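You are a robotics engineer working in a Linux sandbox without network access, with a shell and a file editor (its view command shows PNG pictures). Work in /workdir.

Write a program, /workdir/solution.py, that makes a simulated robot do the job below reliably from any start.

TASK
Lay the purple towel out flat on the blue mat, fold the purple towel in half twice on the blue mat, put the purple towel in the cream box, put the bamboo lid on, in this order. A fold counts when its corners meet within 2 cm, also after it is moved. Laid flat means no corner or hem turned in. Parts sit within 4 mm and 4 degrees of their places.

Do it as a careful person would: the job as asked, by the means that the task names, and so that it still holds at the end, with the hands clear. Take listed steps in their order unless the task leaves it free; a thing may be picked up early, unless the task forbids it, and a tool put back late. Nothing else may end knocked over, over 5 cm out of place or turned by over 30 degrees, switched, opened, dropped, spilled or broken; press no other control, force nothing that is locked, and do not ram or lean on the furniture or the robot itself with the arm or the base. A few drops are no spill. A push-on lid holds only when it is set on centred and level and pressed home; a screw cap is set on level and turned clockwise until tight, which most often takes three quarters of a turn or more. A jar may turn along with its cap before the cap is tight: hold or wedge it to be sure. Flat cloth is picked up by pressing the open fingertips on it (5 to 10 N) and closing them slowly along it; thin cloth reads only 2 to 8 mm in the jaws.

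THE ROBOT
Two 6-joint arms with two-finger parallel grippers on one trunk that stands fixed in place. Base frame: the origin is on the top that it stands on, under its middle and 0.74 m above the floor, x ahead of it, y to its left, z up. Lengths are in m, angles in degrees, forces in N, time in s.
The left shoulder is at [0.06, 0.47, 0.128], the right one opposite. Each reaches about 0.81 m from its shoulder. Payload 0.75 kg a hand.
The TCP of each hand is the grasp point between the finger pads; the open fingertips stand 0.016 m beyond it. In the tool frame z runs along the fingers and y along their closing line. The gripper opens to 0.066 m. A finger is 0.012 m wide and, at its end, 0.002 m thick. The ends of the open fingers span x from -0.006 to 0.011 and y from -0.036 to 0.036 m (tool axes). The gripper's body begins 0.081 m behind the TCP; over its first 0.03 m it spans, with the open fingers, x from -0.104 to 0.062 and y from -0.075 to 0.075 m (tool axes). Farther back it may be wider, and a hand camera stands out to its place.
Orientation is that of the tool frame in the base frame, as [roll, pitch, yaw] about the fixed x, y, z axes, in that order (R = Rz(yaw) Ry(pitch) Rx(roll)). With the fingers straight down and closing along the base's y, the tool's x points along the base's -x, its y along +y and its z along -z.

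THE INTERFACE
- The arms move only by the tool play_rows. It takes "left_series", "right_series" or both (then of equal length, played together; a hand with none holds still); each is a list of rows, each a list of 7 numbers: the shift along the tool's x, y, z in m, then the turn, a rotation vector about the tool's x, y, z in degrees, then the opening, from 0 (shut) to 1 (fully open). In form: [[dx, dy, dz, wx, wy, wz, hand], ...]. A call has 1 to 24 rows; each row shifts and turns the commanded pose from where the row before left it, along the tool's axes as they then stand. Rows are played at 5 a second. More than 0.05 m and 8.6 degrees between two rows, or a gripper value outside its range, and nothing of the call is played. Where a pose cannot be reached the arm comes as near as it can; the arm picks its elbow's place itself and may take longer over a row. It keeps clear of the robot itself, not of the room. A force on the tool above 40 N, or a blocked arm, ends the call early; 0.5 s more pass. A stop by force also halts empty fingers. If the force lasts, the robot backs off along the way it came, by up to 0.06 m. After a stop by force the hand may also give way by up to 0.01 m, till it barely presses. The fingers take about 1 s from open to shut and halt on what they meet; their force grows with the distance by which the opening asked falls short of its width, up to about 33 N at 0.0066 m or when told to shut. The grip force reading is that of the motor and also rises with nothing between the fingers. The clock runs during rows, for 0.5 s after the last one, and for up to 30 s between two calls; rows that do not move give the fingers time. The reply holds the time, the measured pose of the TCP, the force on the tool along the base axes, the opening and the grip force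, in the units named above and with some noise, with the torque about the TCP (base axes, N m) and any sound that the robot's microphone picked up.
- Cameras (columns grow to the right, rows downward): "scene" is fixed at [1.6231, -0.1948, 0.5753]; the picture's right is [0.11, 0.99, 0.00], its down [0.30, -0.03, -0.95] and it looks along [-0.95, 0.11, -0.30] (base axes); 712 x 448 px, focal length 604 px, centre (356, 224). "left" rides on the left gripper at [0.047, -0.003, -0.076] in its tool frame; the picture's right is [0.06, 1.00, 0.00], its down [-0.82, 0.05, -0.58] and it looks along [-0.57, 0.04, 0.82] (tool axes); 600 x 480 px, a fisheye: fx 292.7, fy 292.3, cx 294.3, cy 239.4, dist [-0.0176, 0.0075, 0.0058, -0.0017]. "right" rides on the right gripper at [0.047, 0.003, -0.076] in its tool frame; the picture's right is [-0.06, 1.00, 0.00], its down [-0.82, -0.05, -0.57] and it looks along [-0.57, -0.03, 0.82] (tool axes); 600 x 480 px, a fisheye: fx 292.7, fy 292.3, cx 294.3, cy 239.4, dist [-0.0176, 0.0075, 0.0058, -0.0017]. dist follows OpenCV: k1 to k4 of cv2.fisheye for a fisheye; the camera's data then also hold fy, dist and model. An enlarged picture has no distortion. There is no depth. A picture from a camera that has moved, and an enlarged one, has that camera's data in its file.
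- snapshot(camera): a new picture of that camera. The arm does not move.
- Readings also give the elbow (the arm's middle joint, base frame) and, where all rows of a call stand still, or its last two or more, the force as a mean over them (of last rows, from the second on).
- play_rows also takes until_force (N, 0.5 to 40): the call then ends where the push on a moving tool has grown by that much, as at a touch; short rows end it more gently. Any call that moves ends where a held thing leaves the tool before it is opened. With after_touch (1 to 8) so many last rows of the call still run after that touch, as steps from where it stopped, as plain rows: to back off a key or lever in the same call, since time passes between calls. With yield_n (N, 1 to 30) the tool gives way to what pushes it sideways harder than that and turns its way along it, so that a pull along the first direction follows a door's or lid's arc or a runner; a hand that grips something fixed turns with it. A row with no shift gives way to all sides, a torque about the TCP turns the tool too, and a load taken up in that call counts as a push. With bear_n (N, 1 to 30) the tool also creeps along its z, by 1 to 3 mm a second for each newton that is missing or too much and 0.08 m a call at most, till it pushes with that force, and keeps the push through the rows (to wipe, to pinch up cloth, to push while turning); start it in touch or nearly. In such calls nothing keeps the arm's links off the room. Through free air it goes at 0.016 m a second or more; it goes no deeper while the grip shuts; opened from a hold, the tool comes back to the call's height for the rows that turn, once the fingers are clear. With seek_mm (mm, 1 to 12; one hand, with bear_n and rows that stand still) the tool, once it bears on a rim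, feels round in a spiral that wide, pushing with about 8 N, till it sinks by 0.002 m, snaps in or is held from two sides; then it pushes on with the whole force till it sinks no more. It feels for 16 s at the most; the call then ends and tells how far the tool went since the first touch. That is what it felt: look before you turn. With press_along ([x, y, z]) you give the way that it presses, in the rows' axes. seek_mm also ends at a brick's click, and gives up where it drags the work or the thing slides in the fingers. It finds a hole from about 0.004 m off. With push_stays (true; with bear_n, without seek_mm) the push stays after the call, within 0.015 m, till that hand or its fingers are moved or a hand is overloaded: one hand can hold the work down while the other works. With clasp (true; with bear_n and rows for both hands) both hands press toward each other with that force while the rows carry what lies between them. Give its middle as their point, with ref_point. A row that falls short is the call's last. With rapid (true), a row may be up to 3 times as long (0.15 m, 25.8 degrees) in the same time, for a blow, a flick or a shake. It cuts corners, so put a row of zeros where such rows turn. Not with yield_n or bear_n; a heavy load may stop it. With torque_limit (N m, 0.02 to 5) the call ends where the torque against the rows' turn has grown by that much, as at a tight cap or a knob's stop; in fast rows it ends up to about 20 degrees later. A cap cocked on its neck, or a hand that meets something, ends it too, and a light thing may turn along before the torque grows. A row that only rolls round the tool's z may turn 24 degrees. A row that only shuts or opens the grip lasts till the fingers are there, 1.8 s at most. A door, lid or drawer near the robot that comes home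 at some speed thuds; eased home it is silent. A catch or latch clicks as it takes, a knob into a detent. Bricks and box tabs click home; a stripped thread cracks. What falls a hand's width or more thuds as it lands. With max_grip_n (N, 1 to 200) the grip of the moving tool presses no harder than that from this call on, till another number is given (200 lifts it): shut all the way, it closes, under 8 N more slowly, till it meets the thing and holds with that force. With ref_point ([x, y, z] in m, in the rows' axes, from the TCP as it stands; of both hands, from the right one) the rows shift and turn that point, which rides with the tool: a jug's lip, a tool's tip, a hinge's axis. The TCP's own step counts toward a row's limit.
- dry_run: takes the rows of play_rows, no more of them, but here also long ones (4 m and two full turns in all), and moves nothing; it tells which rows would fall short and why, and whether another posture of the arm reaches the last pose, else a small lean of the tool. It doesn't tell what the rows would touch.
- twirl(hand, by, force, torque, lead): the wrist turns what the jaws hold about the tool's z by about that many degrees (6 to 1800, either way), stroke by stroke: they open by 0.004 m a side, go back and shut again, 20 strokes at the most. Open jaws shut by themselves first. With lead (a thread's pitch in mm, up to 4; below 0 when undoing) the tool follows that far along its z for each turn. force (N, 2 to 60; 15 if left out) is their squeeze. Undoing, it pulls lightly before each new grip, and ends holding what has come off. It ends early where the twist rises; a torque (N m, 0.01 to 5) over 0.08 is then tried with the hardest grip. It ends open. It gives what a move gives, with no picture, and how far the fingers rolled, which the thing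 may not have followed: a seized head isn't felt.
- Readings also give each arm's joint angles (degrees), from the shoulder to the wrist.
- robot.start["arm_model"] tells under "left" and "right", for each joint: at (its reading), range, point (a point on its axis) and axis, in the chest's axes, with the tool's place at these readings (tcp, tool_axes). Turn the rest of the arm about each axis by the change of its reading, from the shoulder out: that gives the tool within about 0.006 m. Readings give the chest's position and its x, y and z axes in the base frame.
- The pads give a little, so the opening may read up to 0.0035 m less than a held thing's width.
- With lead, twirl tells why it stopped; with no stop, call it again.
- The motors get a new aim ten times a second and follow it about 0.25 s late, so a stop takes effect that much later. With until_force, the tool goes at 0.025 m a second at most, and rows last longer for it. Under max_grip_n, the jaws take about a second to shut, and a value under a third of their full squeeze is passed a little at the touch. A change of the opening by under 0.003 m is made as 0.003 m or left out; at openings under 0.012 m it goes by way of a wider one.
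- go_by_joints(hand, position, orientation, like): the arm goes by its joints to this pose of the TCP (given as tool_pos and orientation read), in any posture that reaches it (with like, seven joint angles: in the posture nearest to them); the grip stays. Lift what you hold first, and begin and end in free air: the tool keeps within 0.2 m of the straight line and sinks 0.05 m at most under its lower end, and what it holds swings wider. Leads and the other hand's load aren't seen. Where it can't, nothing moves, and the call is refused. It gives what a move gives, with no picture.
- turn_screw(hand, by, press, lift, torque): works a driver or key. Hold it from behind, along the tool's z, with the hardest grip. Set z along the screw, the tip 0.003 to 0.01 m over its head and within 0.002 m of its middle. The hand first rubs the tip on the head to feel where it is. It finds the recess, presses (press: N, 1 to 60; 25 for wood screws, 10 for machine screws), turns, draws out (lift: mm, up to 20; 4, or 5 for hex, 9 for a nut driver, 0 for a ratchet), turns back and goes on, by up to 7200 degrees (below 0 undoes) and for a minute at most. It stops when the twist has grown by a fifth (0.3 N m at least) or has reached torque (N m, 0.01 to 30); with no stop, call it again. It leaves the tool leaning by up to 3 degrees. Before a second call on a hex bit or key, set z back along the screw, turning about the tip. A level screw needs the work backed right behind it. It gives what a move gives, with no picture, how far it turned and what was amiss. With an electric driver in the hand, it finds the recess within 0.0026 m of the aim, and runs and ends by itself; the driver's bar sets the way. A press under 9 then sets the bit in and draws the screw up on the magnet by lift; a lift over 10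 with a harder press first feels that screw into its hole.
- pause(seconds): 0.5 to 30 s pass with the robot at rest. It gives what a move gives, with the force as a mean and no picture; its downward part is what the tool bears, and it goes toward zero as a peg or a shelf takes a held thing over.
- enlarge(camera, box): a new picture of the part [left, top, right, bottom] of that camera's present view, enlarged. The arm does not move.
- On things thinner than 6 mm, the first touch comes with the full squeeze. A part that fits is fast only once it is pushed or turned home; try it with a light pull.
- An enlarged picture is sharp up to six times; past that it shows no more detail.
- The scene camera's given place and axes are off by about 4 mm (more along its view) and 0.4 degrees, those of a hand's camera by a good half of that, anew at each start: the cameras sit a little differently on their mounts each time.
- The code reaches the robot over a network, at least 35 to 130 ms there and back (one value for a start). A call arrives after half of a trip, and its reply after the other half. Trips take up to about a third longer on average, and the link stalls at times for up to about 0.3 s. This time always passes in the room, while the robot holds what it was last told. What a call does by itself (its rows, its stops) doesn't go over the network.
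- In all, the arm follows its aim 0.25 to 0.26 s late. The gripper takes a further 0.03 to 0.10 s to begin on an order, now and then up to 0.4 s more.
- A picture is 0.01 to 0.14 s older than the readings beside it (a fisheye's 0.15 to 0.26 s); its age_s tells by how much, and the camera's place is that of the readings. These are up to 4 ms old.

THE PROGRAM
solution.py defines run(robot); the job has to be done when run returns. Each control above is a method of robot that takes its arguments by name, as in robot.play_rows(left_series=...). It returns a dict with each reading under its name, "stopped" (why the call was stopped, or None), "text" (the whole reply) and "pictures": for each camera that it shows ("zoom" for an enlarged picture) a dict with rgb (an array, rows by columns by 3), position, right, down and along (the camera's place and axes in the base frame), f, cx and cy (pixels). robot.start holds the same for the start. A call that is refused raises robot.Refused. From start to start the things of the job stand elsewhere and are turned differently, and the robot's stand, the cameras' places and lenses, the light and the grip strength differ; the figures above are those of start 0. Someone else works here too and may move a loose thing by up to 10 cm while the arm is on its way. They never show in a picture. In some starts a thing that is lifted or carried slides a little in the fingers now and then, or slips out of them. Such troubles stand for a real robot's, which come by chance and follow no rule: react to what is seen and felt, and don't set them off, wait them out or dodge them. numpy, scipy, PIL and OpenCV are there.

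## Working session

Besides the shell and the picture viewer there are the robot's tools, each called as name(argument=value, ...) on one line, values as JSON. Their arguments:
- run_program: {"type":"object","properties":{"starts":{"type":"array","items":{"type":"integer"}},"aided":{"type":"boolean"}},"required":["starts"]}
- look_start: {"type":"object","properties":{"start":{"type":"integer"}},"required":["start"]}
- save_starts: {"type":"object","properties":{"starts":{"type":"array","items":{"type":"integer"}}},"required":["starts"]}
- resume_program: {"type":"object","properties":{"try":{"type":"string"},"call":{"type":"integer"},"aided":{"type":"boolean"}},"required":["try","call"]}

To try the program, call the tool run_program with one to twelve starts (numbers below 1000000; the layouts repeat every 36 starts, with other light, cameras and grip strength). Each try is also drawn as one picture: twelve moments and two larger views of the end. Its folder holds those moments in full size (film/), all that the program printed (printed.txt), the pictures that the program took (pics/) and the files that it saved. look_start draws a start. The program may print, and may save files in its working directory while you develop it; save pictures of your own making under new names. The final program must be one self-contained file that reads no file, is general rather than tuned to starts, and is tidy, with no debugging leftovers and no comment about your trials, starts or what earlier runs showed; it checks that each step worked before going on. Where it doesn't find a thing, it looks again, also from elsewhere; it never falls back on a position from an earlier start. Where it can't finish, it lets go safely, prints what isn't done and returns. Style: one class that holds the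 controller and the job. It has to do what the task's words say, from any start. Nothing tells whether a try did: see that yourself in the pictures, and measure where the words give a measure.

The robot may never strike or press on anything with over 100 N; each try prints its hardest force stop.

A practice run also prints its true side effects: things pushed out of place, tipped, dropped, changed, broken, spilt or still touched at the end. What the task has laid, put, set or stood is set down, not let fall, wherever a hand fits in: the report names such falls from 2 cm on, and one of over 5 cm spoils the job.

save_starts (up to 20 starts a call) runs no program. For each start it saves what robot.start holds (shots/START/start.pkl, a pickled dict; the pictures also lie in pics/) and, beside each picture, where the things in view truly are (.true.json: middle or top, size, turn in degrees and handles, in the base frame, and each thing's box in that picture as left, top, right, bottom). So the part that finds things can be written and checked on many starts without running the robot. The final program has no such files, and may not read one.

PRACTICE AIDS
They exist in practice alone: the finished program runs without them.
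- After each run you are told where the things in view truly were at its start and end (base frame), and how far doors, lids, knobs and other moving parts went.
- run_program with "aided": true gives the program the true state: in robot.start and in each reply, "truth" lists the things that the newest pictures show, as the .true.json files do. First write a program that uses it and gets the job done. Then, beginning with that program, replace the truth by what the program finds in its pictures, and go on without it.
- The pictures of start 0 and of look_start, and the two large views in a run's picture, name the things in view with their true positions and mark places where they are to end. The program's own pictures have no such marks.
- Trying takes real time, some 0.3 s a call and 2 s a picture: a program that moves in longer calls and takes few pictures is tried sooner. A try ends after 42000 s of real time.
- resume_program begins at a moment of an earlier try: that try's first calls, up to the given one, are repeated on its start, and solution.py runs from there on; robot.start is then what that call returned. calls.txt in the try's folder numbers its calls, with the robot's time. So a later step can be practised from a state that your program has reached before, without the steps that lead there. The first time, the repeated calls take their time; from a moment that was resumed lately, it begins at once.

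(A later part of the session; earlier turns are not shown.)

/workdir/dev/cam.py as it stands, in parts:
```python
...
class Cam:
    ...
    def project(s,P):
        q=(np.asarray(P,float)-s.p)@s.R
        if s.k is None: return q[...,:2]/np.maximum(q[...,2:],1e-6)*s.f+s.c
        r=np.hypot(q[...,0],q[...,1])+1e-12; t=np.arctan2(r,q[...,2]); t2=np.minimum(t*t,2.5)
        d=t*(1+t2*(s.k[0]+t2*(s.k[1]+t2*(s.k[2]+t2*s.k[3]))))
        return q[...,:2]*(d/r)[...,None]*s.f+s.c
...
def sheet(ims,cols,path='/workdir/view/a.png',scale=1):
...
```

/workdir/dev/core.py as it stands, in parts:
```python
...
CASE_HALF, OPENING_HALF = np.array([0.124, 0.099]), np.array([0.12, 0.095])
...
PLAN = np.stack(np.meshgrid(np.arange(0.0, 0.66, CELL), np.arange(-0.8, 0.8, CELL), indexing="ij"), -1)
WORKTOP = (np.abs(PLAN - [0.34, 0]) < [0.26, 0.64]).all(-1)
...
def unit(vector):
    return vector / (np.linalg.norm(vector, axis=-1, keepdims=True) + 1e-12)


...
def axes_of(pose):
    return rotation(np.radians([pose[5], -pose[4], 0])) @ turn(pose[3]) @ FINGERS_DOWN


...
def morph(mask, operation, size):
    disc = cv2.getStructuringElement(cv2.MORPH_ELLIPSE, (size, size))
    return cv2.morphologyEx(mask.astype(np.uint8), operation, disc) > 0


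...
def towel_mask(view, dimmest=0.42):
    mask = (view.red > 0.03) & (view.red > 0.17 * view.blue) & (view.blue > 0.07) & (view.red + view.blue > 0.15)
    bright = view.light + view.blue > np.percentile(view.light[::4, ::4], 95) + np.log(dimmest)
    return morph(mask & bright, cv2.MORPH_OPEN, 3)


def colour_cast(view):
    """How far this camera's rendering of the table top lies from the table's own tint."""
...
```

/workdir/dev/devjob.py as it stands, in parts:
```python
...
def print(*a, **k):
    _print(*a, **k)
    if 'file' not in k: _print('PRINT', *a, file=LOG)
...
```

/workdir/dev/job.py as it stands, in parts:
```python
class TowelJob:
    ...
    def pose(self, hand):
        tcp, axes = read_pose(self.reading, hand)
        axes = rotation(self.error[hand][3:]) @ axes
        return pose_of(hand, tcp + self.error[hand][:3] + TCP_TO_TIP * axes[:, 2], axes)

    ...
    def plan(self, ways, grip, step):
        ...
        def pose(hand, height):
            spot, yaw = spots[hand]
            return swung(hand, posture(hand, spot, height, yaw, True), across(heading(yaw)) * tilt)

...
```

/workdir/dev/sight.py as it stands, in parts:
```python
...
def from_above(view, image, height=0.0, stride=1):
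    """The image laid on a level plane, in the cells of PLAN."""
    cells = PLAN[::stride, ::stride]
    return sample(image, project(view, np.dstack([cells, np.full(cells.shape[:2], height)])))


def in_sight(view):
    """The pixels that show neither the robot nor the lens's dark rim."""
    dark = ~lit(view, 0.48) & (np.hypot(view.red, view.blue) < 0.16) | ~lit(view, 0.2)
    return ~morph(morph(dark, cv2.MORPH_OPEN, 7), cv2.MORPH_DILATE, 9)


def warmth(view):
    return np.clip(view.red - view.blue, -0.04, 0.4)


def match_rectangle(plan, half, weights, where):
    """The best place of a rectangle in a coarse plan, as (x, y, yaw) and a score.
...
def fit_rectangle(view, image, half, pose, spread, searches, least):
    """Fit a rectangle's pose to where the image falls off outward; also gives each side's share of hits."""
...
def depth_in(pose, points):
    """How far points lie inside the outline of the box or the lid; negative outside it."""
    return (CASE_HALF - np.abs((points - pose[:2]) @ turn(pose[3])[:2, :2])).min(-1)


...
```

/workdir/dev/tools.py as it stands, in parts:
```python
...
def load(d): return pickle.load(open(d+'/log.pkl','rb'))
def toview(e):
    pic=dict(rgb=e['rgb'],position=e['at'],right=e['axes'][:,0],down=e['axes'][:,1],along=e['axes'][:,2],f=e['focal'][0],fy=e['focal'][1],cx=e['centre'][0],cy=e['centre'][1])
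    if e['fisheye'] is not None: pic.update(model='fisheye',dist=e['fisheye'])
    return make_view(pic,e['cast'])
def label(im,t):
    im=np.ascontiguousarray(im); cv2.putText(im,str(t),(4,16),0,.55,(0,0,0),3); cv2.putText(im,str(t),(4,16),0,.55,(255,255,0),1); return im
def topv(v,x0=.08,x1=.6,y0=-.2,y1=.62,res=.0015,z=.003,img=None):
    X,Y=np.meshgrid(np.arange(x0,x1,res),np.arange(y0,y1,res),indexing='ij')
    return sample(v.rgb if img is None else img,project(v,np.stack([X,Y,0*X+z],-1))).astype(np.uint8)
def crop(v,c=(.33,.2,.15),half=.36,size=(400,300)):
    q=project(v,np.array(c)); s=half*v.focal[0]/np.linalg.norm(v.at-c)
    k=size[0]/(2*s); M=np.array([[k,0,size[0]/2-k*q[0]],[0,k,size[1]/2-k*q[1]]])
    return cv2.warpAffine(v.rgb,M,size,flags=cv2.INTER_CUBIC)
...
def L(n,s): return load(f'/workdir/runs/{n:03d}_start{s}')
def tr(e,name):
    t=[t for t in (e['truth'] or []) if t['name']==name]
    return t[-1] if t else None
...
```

View /workdir/view/a.png

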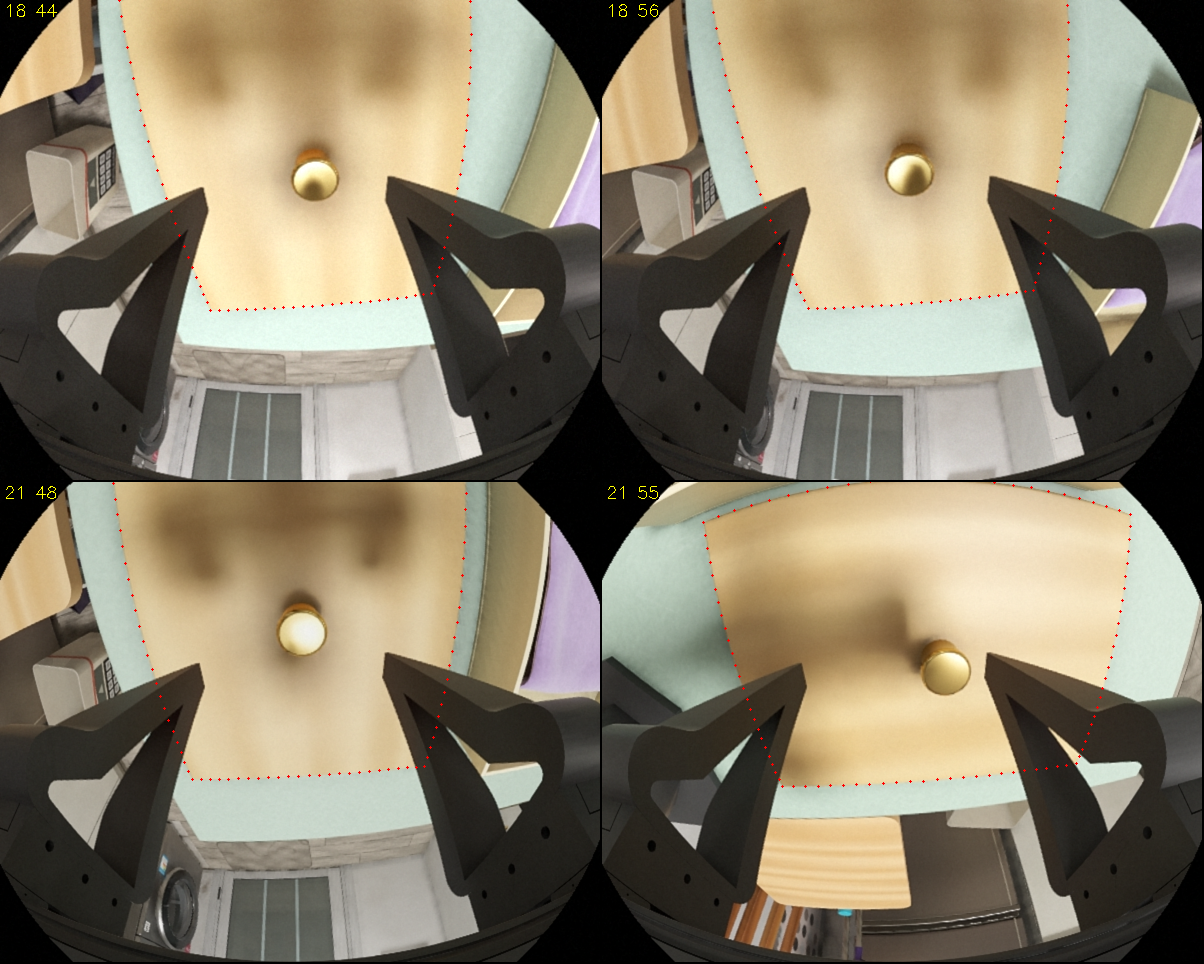

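```bash
cd /workdir; for s in 10 11 12 13 14 15 16 17; do echo == $s; grep 'LID' runs/011_start$s/log.txt | cut -c1-170 | sed 's/  LID//' | awk 'NR<=7 || /end/'; done; python - <<'E'
import pickle,glob
V,C=pickle.load(open('/workdir/runs/012_start18/log.pkl','rb'))
import json
for f in sorted(glob.glob('/workdir/runs/012_start18/pics/*.json'))[:4]: print(f,open(f).read()[:600])
E
```

```text
== 10
 gripped ([0.302, -0.486, 0.017], 92.0, 0) ([0.286, -0.207, 0.028], 109.0, 0) [ 0.3013 -0.4866  0.0155  1.9209 -0.1262  0.0792]
 lifted ([0.299, -0.489, 0.094], 92.0, 1) ([0.286, -0.207, 0.028], 109.0, 0) [ 0.298  -0.4875  0.0915  2.1708 -1.4325 -0.0684]
 over ([0.289, -0.207, 0.103], 108.0, 1) ([0.286, -0.207, 0.028], 109.0, 0) [ 0.2882 -0.2085  0.1005 19.0538  0.2016 -0.1137]
 above ([0.288, -0.204, 0.072], 108.0, 3) ([0.286, -0.207, 0.028], 109.0, 0) [ 0.2874 -0.2043  0.0808 20.3012  0.7881  0.7605]
 down ([0.285, -0.207, 0.069], 108.0, 2) ([0.286, -0.207, 0.028], 109.0, 0) [ 0.2831 -0.2077  0.0644 20.2596 -0.0104  0.039 ]
 wiggle ([0.285, -0.207, 0.069], 109.0, 2) ([0.286, -0.207, 0.028], 109.0, 0) [ 0.2831 -0.2069  0.063  20.3261 -0.8221 -0.3699]
 wiggle ([0.285, -0.207, 0.069], 109.0, 2) ([0.286, -0.207, 0.028], 109.0, 0) [ 0.2832 -0.2069  0.063  20.3401 -0.5168 -0.0434]
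 end ([0.279, -0.191, 0.069], 109.0, 2) ([0.286, -0.207, 0.028], 109.0, 0) [ 0.2726 -0.2104  0.2979 18.0641 -1.8396 -2.1856]
== 11
 gripped ([0.325, -0.51, 0.017], 87.0, 0) ([0.378, -0.266, 0.028], 78.0, 0) [ 0.3252 -0.5077  0.015  -2.8894  0.1216  0.0132]
 lifted ([0.32, -0.509, 0.093], 88.0, 1) ([0.378, -0.266, 0.028], 78.0, 0) [ 0.3203 -0.5075  0.0902 -2.8786 -1.5711  0.1986]
 over ([0.38, -0.267, 0.101], 79.0, 0) ([0.378, -0.266, 0.028], 78.0, 0) [  0.3794  -0.2673   0.0996 -12.0164  -0.2843   0.0714]
 corner in ([0.383, -0.261, 0.082], 77.0, 6) ([0.378, -0.266, 0.028], 78.0, 0) [  0.3826  -0.26     0.0813 -13.4171   5.1504   3.3028]
 slid ([0.372, -0.268, 0.083], 78.0, 6) ([0.375, -0.266, 0.028], 78.0, 0) [  0.3712  -0.267    0.0821 -12.8274   4.9911   3.2991]
 down ([0.368, -0.273, 0.069], 78.0, 0) ([0.369, -0.271, 0.028], 78.0, 0) [  0.3668  -0.2715   0.0676 -13.0438   0.2028   0.2965]
 wiggle ([0.383, -0.266, 0.069], 77.0, 0) ([0.382, -0.267, 0.028], 77.0, 0) [  0.3821  -0.2656   0.0675 -13.2481  -0.2469  -0.3229]
 end ([0.377, -0.266, 0.065], 77.0, 0) ([0.376, -0.264, 0.028], 77.0, 0) [  0.3617  -0.2653   0.318  -11.6492   0.2377   0.1286]
== 12
 gripped ([0.334, -0.479, 0.017], 90.0, 0) ([0.269, -0.245, 0.028], 90.0, 0) [ 0.334  -0.4753  0.0148 -0.4843 -0.1033 -0.1798]
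 lifted ([0.329, -0.478, 0.095], 90.0, 1) ([0.269, -0.245, 0.028], 90.0, 0) [ 0.3293 -0.4761  0.0909 -0.7163 -1.705  -1.568 ]
 over ([0.268, -0.246, 0.103], 90.0, 1) ([0.269, -0.245, 0.028], 90.0, 0) [ 0.2697 -0.2458  0.1004 -0.0703 -0.1295 -0.1206]
 above ([0.269, -0.244, 0.076], 90.0, 2) ([0.269, -0.245, 0.028], 90.0, 0) [ 0.2707 -0.2439  0.0741 -0.2872  0.3002  0.1133]
 down ([0.268, -0.244, 0.067], 90.0, 1) ([0.269, -0.244, 0.028], 90.0, 0) [ 0.2699 -0.2442  0.0643  0.116  -0.1975  0.0053]
 wiggle ([0.272, -0.244, 0.065], 90.0, 0) ([0.27, -0.245, 0.028], 90.0, 0) [ 0.2728 -0.2436  0.0623  0.4194 -0.6953 -0.0062]
 wiggle ([0.269, -0.246, 0.065], 90.0, 0) ([0.27, -0.244, 0.028], 90.0, 0) [ 0.2711 -0.2453  0.0619  0.1162 -0.2979  0.2051]
 end ([0.267, -0.244, 0.065], 90.0, 0) ([0.268, -0.243, 0.028], 90.0, 0) [ 0.2521 -0.2491  0.3131 -0.7682 -0.2774 -0.1415]
== 13
 gripped ([0.394, -0.431, 0.017], 88.0, 0) ([0.379, -0.181, 0.028], 95.0, 0) [ 0.3923 -0.4307  0.0154 -2.3905 -0.4298 -0.1337]
 lifted ([0.396, -0.432, 0.092], 88.0, 1) ([0.379, -0.181, 0.028], 95.0, 0) [ 0.3938 -0.4306  0.0904 -2.1318 -1.5472 -0.2931]
 over ([0.385, -0.181, 0.104], 90.0, 2) ([0.379, -0.181, 0.028], 95.0, 0) [ 0.3804 -0.1806  0.1004  4.6541 -0.1389  0.2893]
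 corner in ([0.381, -0.175, 0.079], 96.0, 5) ([0.379, -0.181, 0.028], 95.0, 0) [ 0.377  -0.1739  0.0765  9.6098  3.4387  4.2599]
 slid ([0.375, -0.18, 0.087], 96.0, 6) ([0.379, -0.181, 0.028], 95.0, 0) [ 0.3721 -0.1786  0.0838 10.1858  4.0937  4.8145]
 down ([0.371, -0.189, 0.073], 96.0, 0) ([0.379, -0.181, 0.028], 95.0, 0) [ 0.3665 -0.1877  0.0702 10.1353  0.5814  0.541 ]
 wiggle ([0.386, -0.178, 0.073], 96.0, 0) ([0.379, -0.181, 0.028], 95.0, 0) [ 0.3817 -0.1775  0.0694  9.8254  0.4338  0.3119]
 end ([0.379, -0.179, 0.065], 95.0, 0) ([0.378, -0.179, 0.028], 95.0, 0) [ 0.3612 -0.1839  0.3194  3.6943  0.3904  0.1414]
== 14
 gripped ([0.35, -0.543, 0.017], 93.0, 0) ([0.372, -0.27, 0.028], 91.0, 0) [ 0.3479 -0.5386  0.0145  2.8072 -0.2988 -0.1322]
 lifted ([0.349, -0.542, 0.093], 94.0, 1) ([0.372, -0.27, 0.028], 91.0, 0) [ 0.3475 -0.5378  0.0904  3.3913 -1.5466  0.6046]
 over ([0.377, -0.272, 0.101], 91.0, 1) ([0.372, -0.27, 0.028], 91.0, 0) [ 0.3737 -0.2745  0.102   0.5554  0.169  -0.4935]
 above ([0.368, -0.272, 0.075], 92.0, 1) ([0.372, -0.27, 0.028], 91.0, 0) [ 0.3639 -0.2712  0.0748  1.01   -0.6113 -0.3245]
 down ([0.373, -0.268, 0.069], 91.0, 1) ([0.373, -0.269, 0.028], 91.0, 0) [ 0.3694 -0.2676  0.0682  0.5182  0.2877  0.0819]
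 wiggle ([0.376, -0.269, 0.065], 91.0, 0) ([0.374, -0.27, 0.028], 91.0, 0) [ 0.3715 -0.2681  0.0649  0.6118 -0.3113 -0.1227]
 wiggle ([0.373, -0.27, 0.065], 91.0, 0) ([0.374, -0.27, 0.028], 91.0, 0) [ 0.369  -0.2695  0.0643  0.4159  0.089   0.0785]
 end ([0.37, -0.269, 0.065], 91.0, 0) ([0.371, -0.268, 0.028], 91.0, 0) [ 0.3562 -0.2747  0.3216  0.8168  0.2479 -0.0122]
== 15
 gripped ([0.334, -0.486, 0.017], 93.0, 0) ([0.316, -0.211, 0.028], 66.0, 0) [ 0.3329 -0.4767  0.0148  2.9899  0.1018 -0.0643]
 lifted ([0.331, -0.486, 0.086], 92.0, 1) ([0.316, -0.211, 0.028], 66.0, 0) [ 0.3299 -0.4761  0.089   2.8726 -1.8054  0.046 ]
 over ([0.318, -0.212, 0.096], 65.0, 4) ([0.316, -0.211, 0.028], 66.0, 0) [  0.3183  -0.2131   0.1023 -23.9397   0.6715   0.3167]
 corner in ([0.323, -0.207, 0.082], 67.0, 10) ([0.316, -0.211, 0.028], 66.0, 0) [  0.3223  -0.208    0.0863 -23.0993   5.5456   1.9421]
 slid ([0.311, -0.212, 0.085], 67.0, 10) ([0.309, -0.213, 0.028], 66.0, 0) [  0.3107  -0.2132   0.0885 -23.3809   5.8993   2.2201]
 down ([0.306, -0.214, 0.072], 66.0, 11) ([0.301, -0.215, 0.028], 66.0, 0) [  0.3038  -0.2142   0.0762 -22.8634   0.461    0.7263]
 wiggle ([0.322, -0.211, 0.073], 66.0, 9) ([0.301, -0.215, 0.028], 66.0, 0) [  0.3201  -0.2109   0.0774 -22.5574  -0.0444   0.8093]
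 end ([0.314, -0.207, 0.072], 66.0, 0) ([0.301, -0.215, 0.028], 66.0, 0) [  0.3002  -0.2034   0.3152 -25.6334   0.1069   0.1212]
== 16
 gripped ([0.333, -0.437, 0.017], 92.0, 0) ([0.332, -0.167, 0.028], 106.0, 0) [ 0.3341 -0.4304  0.0168  1.5666  0.4484  1.0246]
 lifted ([0.323, -0.452, 0.086], 93.0, 11) ([0.332, -0.167, 0.028], 106.0, 0) [ 0.3244 -0.4437  0.083   2.114  -2.9511 -0.9791]
 over ([0.327, -0.172, 0.104], 108.0, 2) ([0.332, -0.167, 0.028], 106.0, 0) [ 0.3343 -0.1701  0.1007 15.9531  0.3871 -0.3466]
 above ([0.332, -0.165, 0.077], 106.0, 2) ([0.332, -0.167, 0.028], 106.0, 0) [ 0.3382 -0.1616  0.0738 14.0696  0.1809  0.2672]
 down ([0.331, -0.167, 0.067], 106.0, 1) ([0.332, -0.167, 0.028], 106.0, 0) [ 0.3371 -0.1628  0.0637 13.7714  0.1003  0.158 ]
 wiggle ([0.335, -0.164, 0.065], 106.0, 0) ([0.334, -0.166, 0.028], 106.0, 0) [ 0.3407 -0.1605  0.0617 13.8803 -0.3344 -0.1601]
 wiggle ([0.332, -0.167, 0.065], 106.0, 0) ([0.334, -0.166, 0.028], 106.0, 0) [ 0.3386 -0.1633  0.0615 13.7701  0.1498  0.376 ]
 end ([0.33, -0.164, 0.065], 106.0, 0) ([0.331, -0.165, 0.028], 106.0, 0) [ 0.3172 -0.1694  0.3159 15.5883 -0.6879 -0.3146]
== 17
 gripped ([0.336, -0.532, 0.017], 81.0, 0) ([0.336, -0.264, 0.028], 93.0, 0) [ 0.3366 -0.5173  0.015  -9.0407  0.2156  0.2819]
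 lifted ([0.333, -0.533, 0.092], 81.0, 1) ([0.336, -0.264, 0.028], 93.0, 0) [ 0.3339 -0.5175  0.0891 -8.9358 -1.6924  0.381 ]
 over ([0.327, -0.262, 0.101], 95.0, 2) ([0.336, -0.264, 0.028], 93.0, 0) [ 0.3384 -0.2618  0.0996  3.0999  0.2877  0.4774]
 corner in ([0.341, -0.257, 0.081], 93.0, 6) ([0.336, -0.264, 0.028], 93.0, 0) [ 0.3503 -0.2564  0.0806  1.3917  3.91    4.4074]
 slid ([0.332, -0.269, 0.076], 93.0, 5) ([0.334, -0.266, 0.028], 93.0, 0) [ 0.3415 -0.2685  0.0754  0.9476  3.1506  3.7843]
 down ([0.33, -0.275, 0.069], 92.0, 2) ([0.332, -0.273, 0.028], 92.0, 0) [ 0.339  -0.2742  0.0685  0.4566  0.1036  0.6536]
 wiggle ([0.344, -0.266, 0.068], 93.0, 1) ([0.343, -0.267, 0.028], 93.0, 0) [ 0.3527 -0.2657  0.0674  0.4567 -0.0924  0.152 ]
 end ([0.337, -0.263, 0.065], 93.0, 0) ([0.335, -0.262, 0.028], 93.0, 0) [ 0.32   -0.2682  0.3164  1.7493  0.6615  0.1735]
/workdir/runs/012_start18/pics/000_left.json {"position": [0.2645, 0.1642, 0.3062], "right": [-0.0524, 0.9985, 0.0146], "down": [0.824, 0.0349, 0.5656], "along": [0.5642, 0.0417, -0.8246], "f": 292.7, "cx": 294.3, "cy": 239.4, "fy": 292.3, "dist": [-0.0176, 0.0075, 0.0058, -0.0017], "model": "fisheye", "age_s": 0.174}
/workdir/runs/012_start18/pics/000_right.json {"position": [0.2821, -0.1237, 0.306], "right": [0.0541, 0.9984, -0.0175], "down": [0.8226, -0.0347, 0.5675], "along": [0.566, -0.0451, -0.8232], "f": 292.7, "cx": 294.3, "cy": 239.4, "fy": 292.3, "dist": [-0.0176, 0.0075, 0.0058, -0.0017], "model": "fisheye", "age_s": 0.203}
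/workdir/runs/012_start18/pics/000_scene.json {"position": [1.2678, -0.401, 0.4567], "right": [0.3225, 0.9466, 0.0], "down": [0.285, -0.0971, -0.9536], "along": [-0.9027, 0.3075, -0.3011], "f": 498.9, "cx": 356.0, "cy": 224.0, "age_s": 0.093}
/workdir/runs/012_start18/pics/001_scene.json {"position": [1.2678, -0.401, 0.4567], "right": [0.3225, 0.9466, 0.0], "down": [0.285, -0.0971, -0.9536], "along": [-0.9027, 0.3075, -0.3011], "f": 498.9, "cx": 356.0, "cy": 224.0, "age_s": 0.069}
```

```bash
cd /workdir; cat > /tmp/a.py <<'E'
exec(open('/workdir/dev/tools.py').read())
ims=[]
for s,i in ((18,36),(21,41),(20,70)):
    V,C=L(12,s); e=V[i]; print(s,e['name'],e['poses']['right'].round(3),tr(e,'purple towel'),tr(e,'cream box')['centre'])
    ims.append(label(crop(toview(e),(*e['poses']['right'][:2],.15),.2,(400,330)),s))
for s,i in ((18,37),(21,42),(20,71)):
    V,C=L(12,s); e=V[i]; b=e['box']; print(s,e['name'],tr(e,'purple towel'))
    ims.append(label(np.ascontiguousarray(topv(toview(e),b[0]-.15,b[0]+.15,b[1]-.18,b[1]+.18,.0009,.026)),s))
V,C=L(10,5)
for i,e in enumerate(V): print(i,e['name'],e['poses']['right'].round(3))
sheet(ims,3)
E
python /tmp/a.py; sed -n '/def experiment/,$p' dev/e5.py | tail -32
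```

```text
18 scene [  0.472  -0.259   0.279 -95.069   0.518   0.763] {'name': 'purple towel', 'centre': [0.474, -0.256, 0.214], 'corners': [[0.447, -0.333, 0.293], [0.516, -0.316, 0.14], [0.492, -0.174, 0.155], [0.443, -0.185, 0.182]], 'top_z': 0.321, 'own_corners': [[0.449, -0.211, 0.297], [0.445, -0.208, 0.305], [0.494, -0.205, 0.321], [0.445, -0.2, 0.284]], 'lies_open': 0.09} [0.379, -0.269, 0.028]
21 scene [  0.43   -0.187   0.281 -90.743   0.632   1.191] {'name': 'purple towel', 'centre': [0.432, -0.188, 0.217], 'corners': [[0.442, -0.259, 0.134], [0.471, -0.118, 0.142], [0.416, -0.116, 0.195], [0.37, -0.235, 0.274]], 'top_z': 0.314, 'own_corners': [[0.419, -0.128, 0.3], [0.409, -0.129, 0.305], [0.45, -0.122, 0.31], [0.395, -0.134, 0.289]], 'lies_open': 0.08} [0.336, -0.203, 0.028]
20 scene [  0.416  -0.286   0.276 -91.18    0.558   0.979] {'name': 'purple towel', 'centre': [0.419, -0.3, 0.217], 'corners': [[0.383, -0.367, 0.295], [0.455, -0.363, 0.143], [0.439, -0.225, 0.183], [0.392, -0.226, 0.147]], 'top_z': 0.319, 'own_corners': [[0.4, -0.233, 0.291], [0.399, -0.239, 0.295], [0.428, -0.24, 0.319], [0.377, -0.258, 0.278]], 'lies_open': 0.09} [0.327, -0.303, 0.028]
18 right {'name': 'purple towel', 'centre': [0.351, -0.253, 0.019], 'corners': [[0.444, -0.333, 0.017], [0.451, -0.184, 0.012], [0.271, -0.177, 0.03], [0.256, -0.321, 0.028]], 'top_z': 0.053, 'own_corners': [[0.269, -0.19, 0.048], [0.272, -0.181, 0.053], [0.279, -0.18, 0.05], [0.271, -0.177, 0.03]], 'lies_open': 0.25}
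21 right {'name': 'purple towel', 'centre': [0.31, -0.194, 0.019], 'corners': [[0.217, -0.267, 0.022], [0.404, -0.269, 0.016], [0.409, -0.121, 0.026], [0.22, -0.12, 0.022]], 'top_z': 0.053, 'own_corners': [[0.22, -0.13, 0.035], [0.22, -0.138, 0.053], [0.231, -0.124, 0.033], [0.22, -0.12, 0.022]], 'lies_open': 0.25}
20 right {'name': 'purple towel', 'centre': [0.293, -0.303, 0.023], 'corners': [[0.215, -0.38, 0.024], [0.392, -0.37, 0.024], [0.376, -0.223, 0.017], [0.203, -0.241, 0.062]], 'top_z': 0.063, 'own_corners': [[0.223, -0.224, 0.041], [0.203, -0.241, 0.062], [0.214, -0.238, 0.061], [0.218, -0.23, 0.036]], 'lies_open': 0.23}
0 scene [ 0.24  -0.216  0.221 70.588 -0.697  0.286]
1 left [ 0.284 -0.357  0.243 20.166  0.175  0.502]
2 scene [ 0.283 -0.358  0.243 20.169  0.081  0.468]
3 left [ 0.283 -0.358  0.243 20.069  0.079  0.466]
4 scene [ 0.283 -0.358  0.243 20.069  0.079  0.466]
5 scene [ 0.283 -0.358  0.243 20.069  0.079  0.466]
6 scene [ 0.283 -0.358  0.243 20.069  0.079  0.466]
7 left [ 0.279 -0.361  0.24  20.076 -0.099  0.081]
8 scene [ 0.279 -0.361  0.24  20.076 -0.099  0.081]
9 right [ 0.216 -0.091  0.204  0.722 -0.921  2.133]
10 right [ 0.214 -0.037  0.071 -2.355  0.139 12.571]
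11 scene [ 0.208 -0.036  0.012 -0.095  0.675 13.265]
12 scene [ 0.207 -0.032  0.059  0.335 -0.917 -1.821]
13 right [ 0.204 -0.032  0.053  0.643 -0.266 -2.044]
14 scene [  0.209   0.019   0.244 -19.086   1.973   6.347]
15 right [  0.209   0.019   0.244 -16.702   1.393   6.434]
16 scene [  0.371  -0.273   0.198 -96.316   0.034   0.988]
17 scene [  0.215  -0.247   0.035 -96.214   1.01    0.686]
18 right [ 0.263 -0.264  0.267 58.727  1.885  1.658]
19 scene [ 0.263 -0.264  0.267 58.727  1.885  1.658]
20 right [ 0.226 -0.243  0.272  2.044 -0.12  -0.627]
21 right [ 0.266 -0.48   0.247  0.115  0.232 -0.055]
22 right [ 0.326 -0.481  0.066  6.54   0.018  0.344]
23 right [ 0.327 -0.482  0.02   6.939  0.077  0.054]
24 right [ 0.327 -0.481  0.019  7.238  0.135 -0.237]
25 right [ 0.322 -0.481  0.089  7.534 -1.414  0.167]
26 scene [ 0.322 -0.481  0.089  7.534 -1.414  0.167]
27 right [ 0.289 -0.243  0.102 -9.175  0.733 -0.34 ]
28 scene [ 0.289 -0.243  0.102 -9.175  0.733 -0.34 ]
29 right [ 0.289 -0.237  0.071 -7.712  0.798  0.368]
30 scene [ 0.289 -0.237  0.071 -7.712  0.798  0.368]
31 right [ 0.223 -0.235  0.273  2.873 -1.356 -0.194]
32 scene [ 0.223 -0.235  0.273  2.873 -1.356 -0.194]
    resume(j,f'008_start{START}','fold1'); mx,my=j.mat[:2]
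    j.move({'right':[P('right',*PARK['right'])]})
    c=j.corners()[:,:2]; left=c[c[:,1]>my].mean(0); right=c[c[:,1]<my].mean(0)
    e=unit(right-left); far=across(e); off=.06
    spot=left+off*far+.012*e; goal=right+off*far-.05*e
    pinch_stack(j,'left',spot,bearing(far),e,.7,6,.012)
    j.move({'left':[P('left',spot+(goal-spot)*u,z,bearing(far)) for u,z in ((.12,.06),(.3,.11),(.55,.12))]},grip=0); j.look('left'); j.scene(); j.tw('mid')
    right=j.corners()[[0,3],:2].mean(0); goal=right+off*far-.033*e
    j.move({'left':[P('left',goal-.06*e,.08,bearing(far)),P('left',goal-.02*e,.045,bearing(far))]})
    reach(j,{'left':P('left',goal,.028,bearing(far))}); say('goal',goal,j.pose('left')); j.scene(); j.tw('down')
    j.set_grip(['left'],.4); j.scene(); j.tw('released')
    j.move({'left':[P('left',goal+.015*e,.075,bearing(far))]}); survey(j,'fold2')
    j.move({'left':[P('left',*PARK['left'])],'right':[P('right',[.22,-.08],.2,0)]}); j.look('right')
    box=things(j,'cream box')[0]; lid=things(j,'bamboo lid')[0]
    c=j.corners()[:,:2].mean(0); spot=c+off*far-.012*e
    pinch_stack(j,'right',spot,bearing(far),-e,.8,12,.018)
    bc=np.array(box['top'][:2]); yaw=box['yaw']-90; u=heading(yaw)
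    B=lambda a,z:P('right',bc+a*u+across(u)*(off-.075),z,yaw-90)
    j.move({'right':[P('right',spot+[0,.02],.07,0)]},grip=0); j.scene(); j.look('right'); j.tw('lifting')
    j.move({'right':[P('right',spot+[0,.07],.16,0),P('right',spot+[0,.05],.26,-20)]}); j.scene(); j.look('right'); j.tw('lifted')
    j.move({'right':[B(.09,.26),B(.09,.19)]}); j.scene(); j.tw('above')
    j.move({'right':[B(.02,.15),B(-.04,.09),B(-.07,.035)]}); j.scene(); j.tw('in')
    j.set_grip(['right'],.4); j.move({'right':[B(-.075,.09)]}); j.move({'right':[P('right',bc+[-.02,-.03],.26,60)]},grip=1); j.look('right'); j.scene(); j.tw('boxed'); j.mark('boxed')
    j.move({'right':[P('right',bc+[-.06,0],.27,0)]}); j.look('right')
    lc=np.array(lid['centre'][:2]); ly=lid['yaw']-90
    j.move({'right':[P('right',lc+[-.06,0],.25,0)]}); j.look('right')
    j.move({'right':[P('right',lc+[0,0],.06,ly)]}); j.look('right'); j.mark('overlid')
    reach(j,{'right':P('right',lc,.021,ly)}); j.look('right'); j.set_grip(['right'],0); j.look('right'); say(things(j,'bamboo lid'))
    j.move({'right':[P('right',lc,.1,ly)]}); j.look('right'); j.scene(); say(things(j,'bamboo lid'),j.pose('right'))
    reach(j,{'right':P('right',bc,.1,yaw)}); j.look('right'); j.scene(); say(things(j,'bamboo lid'),j.pose('right')); j.mark('overbox')
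    j.move({'right':[P('right',bc,.055,yaw)]},until_force=8); j.look('right'); j.scene(); say(things(j,'bamboo lid'),j.pose('right'))
    j.set_grip(['right'],1); j.move({'right':[P('right',bc,.14,yaw),P('right',bc+[-.06,0],.28,0)]}); j.look('right'); j.scene(); say(j.robot.truth)
```

View /workdir/view/a.png

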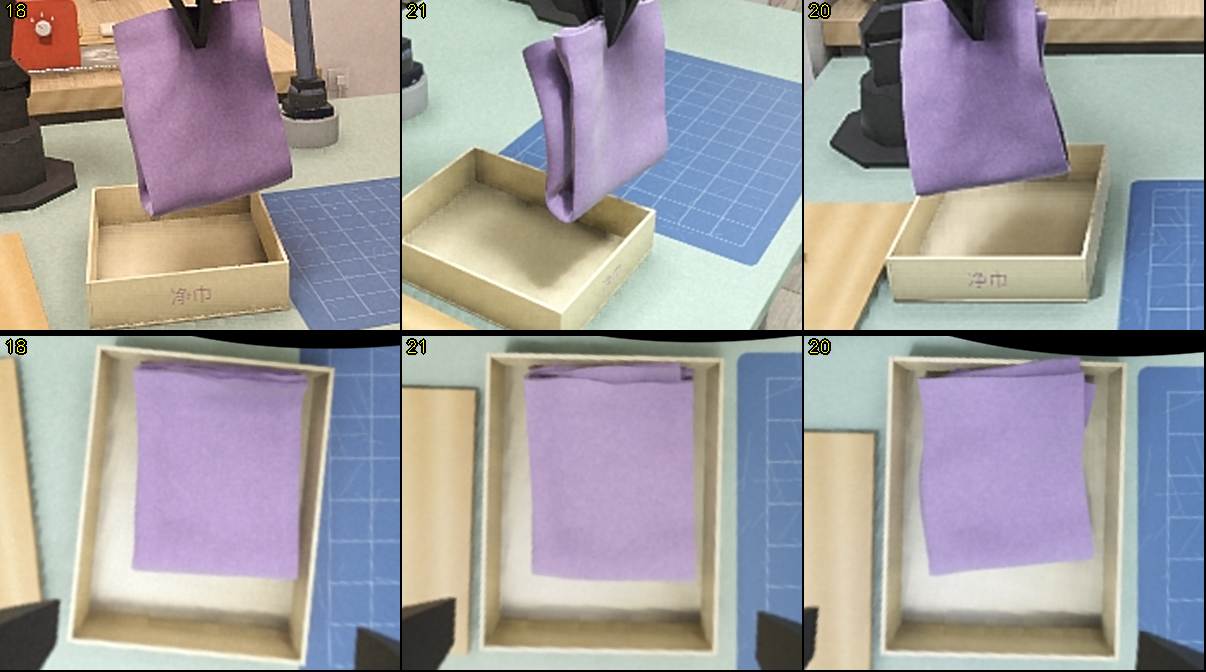

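```bash
cd /workdir; sed -n '/STEP take_tail at #199/,/SETBACK in take_tail/p' runs/012_start19/log.txt | cut -c1-260 | tail -12; cat > /tmp/a.py <<'E'
exec(open('/workdir/dev/tools.py').read())
ims=[]
for s,idx in ((18,(41,)),(21,(53,54))):
    V,C=L(12,s)
    for i in idx:
        v=toview(V[i]); plan=from_above(v,np.where(in_sight(v),warmth(v)-.1,0),.011,2)
        print(s,i,V[i]['name'],match_rectangle(plan,CASE_HALF,(.6,.4,-1),WORKTOP&(PLAN[...,1]<V[i]['mat'][1])),tr(V[i],'bamboo lid')['centre'])
        ims.append(cv2.resize(np.clip(plan[:,:220]*400+100,0,255).astype(np.uint8),None,fx=2,fy=2))
def moved(a,b,box,lid=None):
    toward=(PLAN-box[:2])@unit(b.at[:2]-box[:2]); band=(np.abs(depth_in(box,PLAN))<.035)&(toward>.02)
    if lid is not None: band&=depth_in(lid,PLAN)<-.035
    for view in (a,b): band&=from_above(view,in_sight(view)&~morph(towel_mask(view,.2),cv2.MORPH_DILATE,7))>.99
    ch=np.abs(from_above(b,warmth(b))-from_above(a,warmth(a))); print(band.sum(),[np.mean(ch[band]>t).round(3) for t in (.05,.1,.15)])
    return cv2.resize(np.dstack([np.clip(ch*1000,0,255),band*60,band*60]).astype(np.uint8)[:,150:370],None,fx=1,fy=1)
for s in (18,20,21):
    V,C=L(12,s); sc=[i for i,e in enumerate(V) if e['name']=='scene' and e['step'] in('put_in_box','put_lid_on')]
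    for a,b in zip(sc,sc[1:]):
        if V[a]['step']==V[b]['step'] and V[b]['poses']['right'][2]>(.2 if V[a]['step']=='put_in_box' else 0) and (V[b]['reading']['right_opening']<.03):
            print(s,a,b,V[a]['step'],end=' '); ims.append(moved(toview(V[a]),toview(V[b]),V[b]['box']))
sheet(ims[:9],3)
E
python /tmp/a.py
```

```text
    #202 t370.5 w19 n14 |r [0.3072, 0.256, 0.0661] [-139.7, 53.1, -60.0] F[-6.6, -16.0, 0.8] o0.066 g0.0 
    #203 look right v66 True [ 0.9 -3.8  3.8] [-0.5  2.  -0.2] pose [ 0.312  0.266  0.062 97.971 16.934 59.387] cpu 0.1
    #204 t374.4 w21 n14 |r [0.2643, 0.0212, 0.1638] [-178.4, -0.6, -99.3] F[-0.5, -1.5, -4.2] o0.066 g0.1 
    #205 look right v67 True [ 3.2 -8.   3.4] [-0.7  0.1 -2.1] pose [ 0.268  0.013  0.151 78.625  1.387 -1.606] cpu 0.2
    #206 t378.4 w24 n14 |r [0.3125, 0.2626, 0.1204] [-120.6, 60.3, -44.4] F[1.3, 0.6, 1.7] o0.066 g0.1  right hand out of reach, approached as far as the arm can: row 13 (row 13: the arm is stretched; short by 0.006 m and 1.0 degrees)
    #207 t380.5 w14 n2 |r [0.3056, 0.2613, 0.0722] [-120.6, 60.7, -44.0] F[-1.6, 2.6, -0.1] o0.066 g0.0  right hand out of reach, approached as far as the arm can: row 2 (row 2: joint 6 at its end (1 is at the shoulder); short by 0.023 m and 5.0 degrees)
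    #208 look right v68 True [-1.9 -1.9 11.9] [-0.7 -0.2  0.5] pose [ 0.308  0.274  0.08  99.88  21.076 71.932] cpu 0.1
    #209 t381.9 w8 n13 |r [0.307, 0.2596, 0.0652] [-124.0, 60.6, -47.7] F[-1.8, 5.8, -7.0] o0.066 g0.0  right hand out of reach, approached as far as the arm can: row 1 (row 1: the arm can't take that pose from this posture; short by 0.027 m and 6.0 degrees)
    #210 t383.4 w9 n13 |r [0.3053, 0.2571, 0.0595] [-126.6, 59.8, -49.9] F[0.2, 2.7, -5.8] o0.066 g0.1  right hand out of reach, approached as far as the arm can: row 1 (row 1: the arm can't take that pose from this posture; short by 0.021 m and 5.0 degrees)
    #211 t384.2 w5 n13 |r [0.3061, 0.257, 0.0628] [-126.4, 59.8, -49.9] F[-0.7, 6.2, -10.7] o0.066 g0.1  right hand out of reach, approached as far as the arm can: row 1 (row 1: the arm can't take that pose from this posture; short by 0.023 m and 5.0 degrees)
    #212 t385.4 w7 n13 |r [0.3057, 0.2555, 0.0651] [-126.8, 59.4, -50.3] F[0.1, 5.9, -10.6] o0.066 g0.2  right hand out of reach, approached as far as the arm can: row 1 (row 1: the arm can't take that pose from this posture; short by 0.023 m and 5.0 degrees)
SETBACK in take_tail: a hand does not get to its place
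18 41 right (array([  0.348,  -0.524, -87.   ]), np.float32(0.22363734)) [0.385, -0.528, 0.017]
21 53 right (array([  0.332,  -0.392, -90.   ]), np.float32(0.21776776)) [0.359, -0.41, 0.017]
21 54 right (array([  0.332,  -0.392, -90.   ]), np.float32(0.22991182)) [0.359, -0.41, 0.017]
18 34 36 put_in_box 7102 [np.float64(0.0), np.float64(0.0), np.float64(0.0)]
18 53 57 put_lid_on 7004 [np.float64(0.008), np.float64(0.004), np.float64(0.001)]
18 61 64 put_lid_on 6984 [np.float64(0.027), np.float64(0.02), np.float64(0.017)]
20 68 70 put_in_box 7090 [np.float64(0.003), np.float64(0.002), np.float64(0.001)]
21 39 41 put_in_box 6877 [np.float64(0.0), np.float64(0.0), np.float64(0.0)]
21 45 49 put_lid_on 6868 [np.float64(0.462), np.float64(0.426), np.float64(0.383)]
21 58 66 put_lid_on 6860 [np.float64(0.583), np.float64(0.576), np.float64(0.568)]
```

View /workdir/view/a.png

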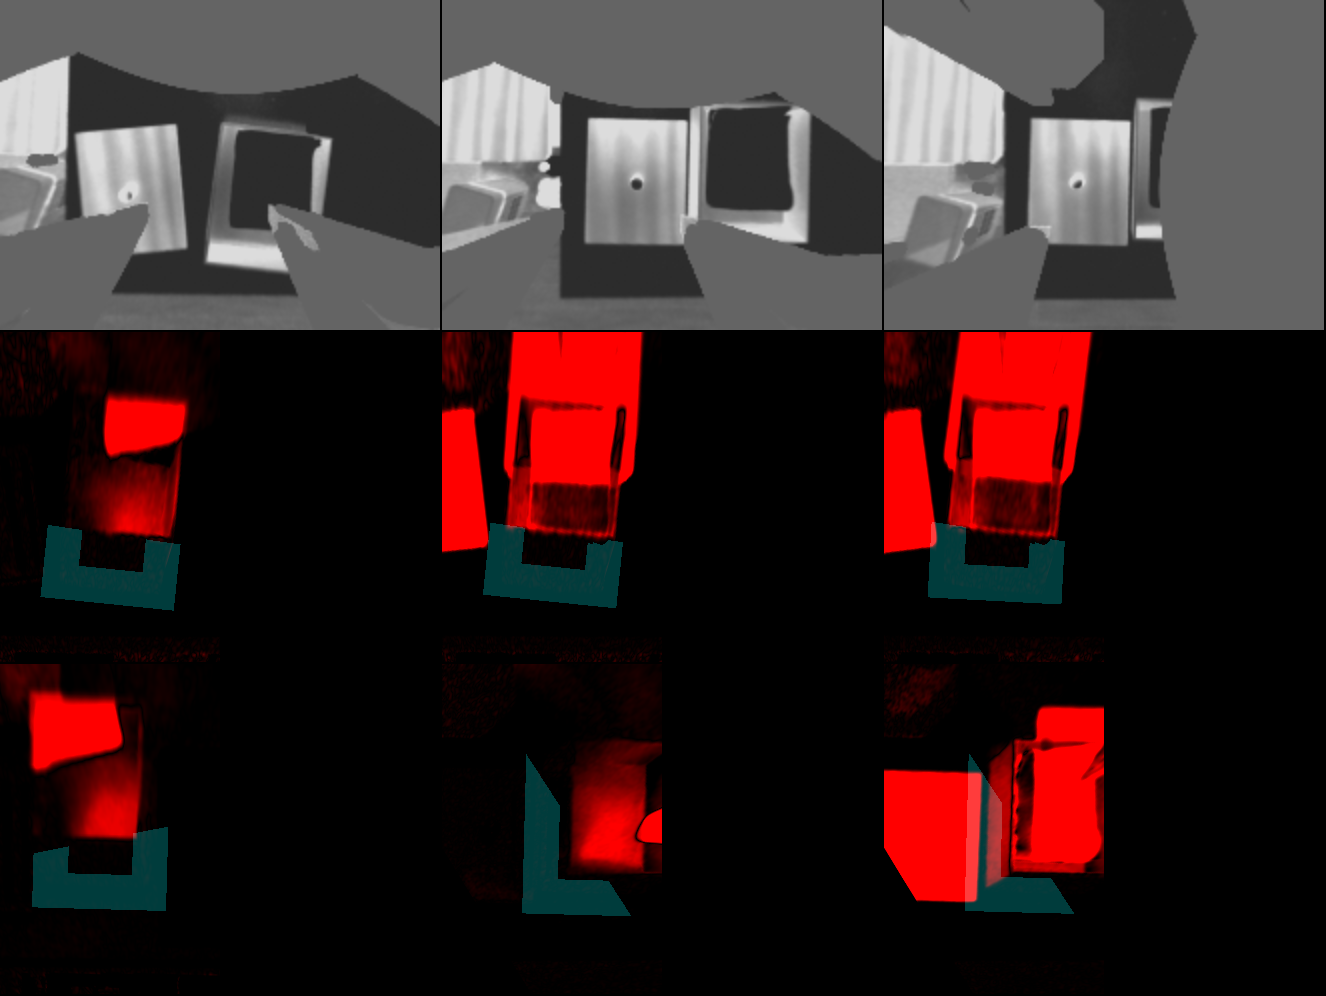

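```bash
cd /workdir; cat >> dev/tools.py <<'E'
def draw(v,pose,half=CASE_HALF,im=None,col=(255,0,0)):
    im=v.rgb.copy() if im is None else im
    t=np.linspace(-1,1,33); o=np.ones_like(t)
    P=np.concatenate([np.stack(p,-1) for p in ((o,t),(-o,t),(t,o),(t,-o))])*half
    for q in project(v,pose[:3]+P@axes_of(pose)[:,:2].T): cv2.circle(im,(int(round(q[0])),int(round(q[1]))),1,col,-1)
    return im
E
cat > /tmp/a.py <<'E'
exec(open('/workdir/dev/tools.py').read())
ims=[]
items=[(L(12,18)[0],58),(L(12,18)[0],65)]
for s in (10,13,15,16):
    V,C=L(11,s); R=[i for i,v in enumerate(V) if v['name']=='right']; items.append((V,R[10]))
for V,i in items:
    e=V[i]; v=toview(e); hand=e['poses']['right']; t=tr(e,'bamboo lid')
    if e['cast'] is None or tuple(e['cast'])==(0,0): v=toview({**e,'cast':colour_cast(toview({**V[2],'cast':(0,0)}))})
    g=hand+[0,0,-.007,0,0,0]
    p,h=fit_rectangle(v,v.red-v.blue,CASE_HALF,g,np.array([.001,.001,.005,3,4,4]),(.025,.01,.004),.02)
    print(i,t['centre'],t['yaw'],t['tilt'],hand.round(4),p.round(4),h)
    im=draw(v,p); im[~in_sight(v),2]=160; ims.append(cv2.resize(im,(450,360),interpolation=cv2.INTER_AREA))
sheet(ims,3)
E
python /tmp/a.py
```

```text
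58 [0.387, -0.276, 0.115] 86.0 2 [ 0.3816 -0.2767  0.1124 -5.28    1.0634 -0.189 ] [ 0.383  -0.2758  0.1122 -2.8114  3.2184  0.0028] [0.     0.4688 0.2188 0.4375]
65 [0.385, -0.272, 0.118] 83.0 2 [ 0.3806 -0.2751  0.1135 -5.581   0.9069 -0.0178] [ 0.3818 -0.275   0.1134 -4.3426  2.3113  0.5294] [0.     0.4688 0.4062 0.4375]
15 [0.289, -0.207, 0.103] 108.0 1 [ 0.2882 -0.2085  0.1005 19.0538  0.2016 -0.1137] [ 0.2887 -0.2086  0.0964 17.5421  1.1394 -0.5371] [0.     0.4375 0.3438 0.5312]
15 [0.385, -0.181, 0.104] 90.0 2 [ 0.3804 -0.1806  0.1004  4.6541 -0.1389  0.2893] [ 0.3815 -0.1808  0.0993  1.2452  2.5508  0.9039] [0.     0.4375 0.2812 0.4375]
15 [0.318, -0.212, 0.096] 65.0 4 [  0.3183  -0.2131   0.1023 -23.9397   0.6715   0.3167] [  0.3182  -0.2133   0.0917 -24.6775   4.5434   2.3418] [0.     0.5312 0.4375 0.6562]
15 [0.327, -0.172, 0.104] 108.0 2 [ 0.3343 -0.1701  0.1007 15.9531  0.3871 -0.3466] [ 0.333  -0.1701  0.0991 16.9266  1.444   0.0498] [0.     0.4688 0.25   0.5938]
```

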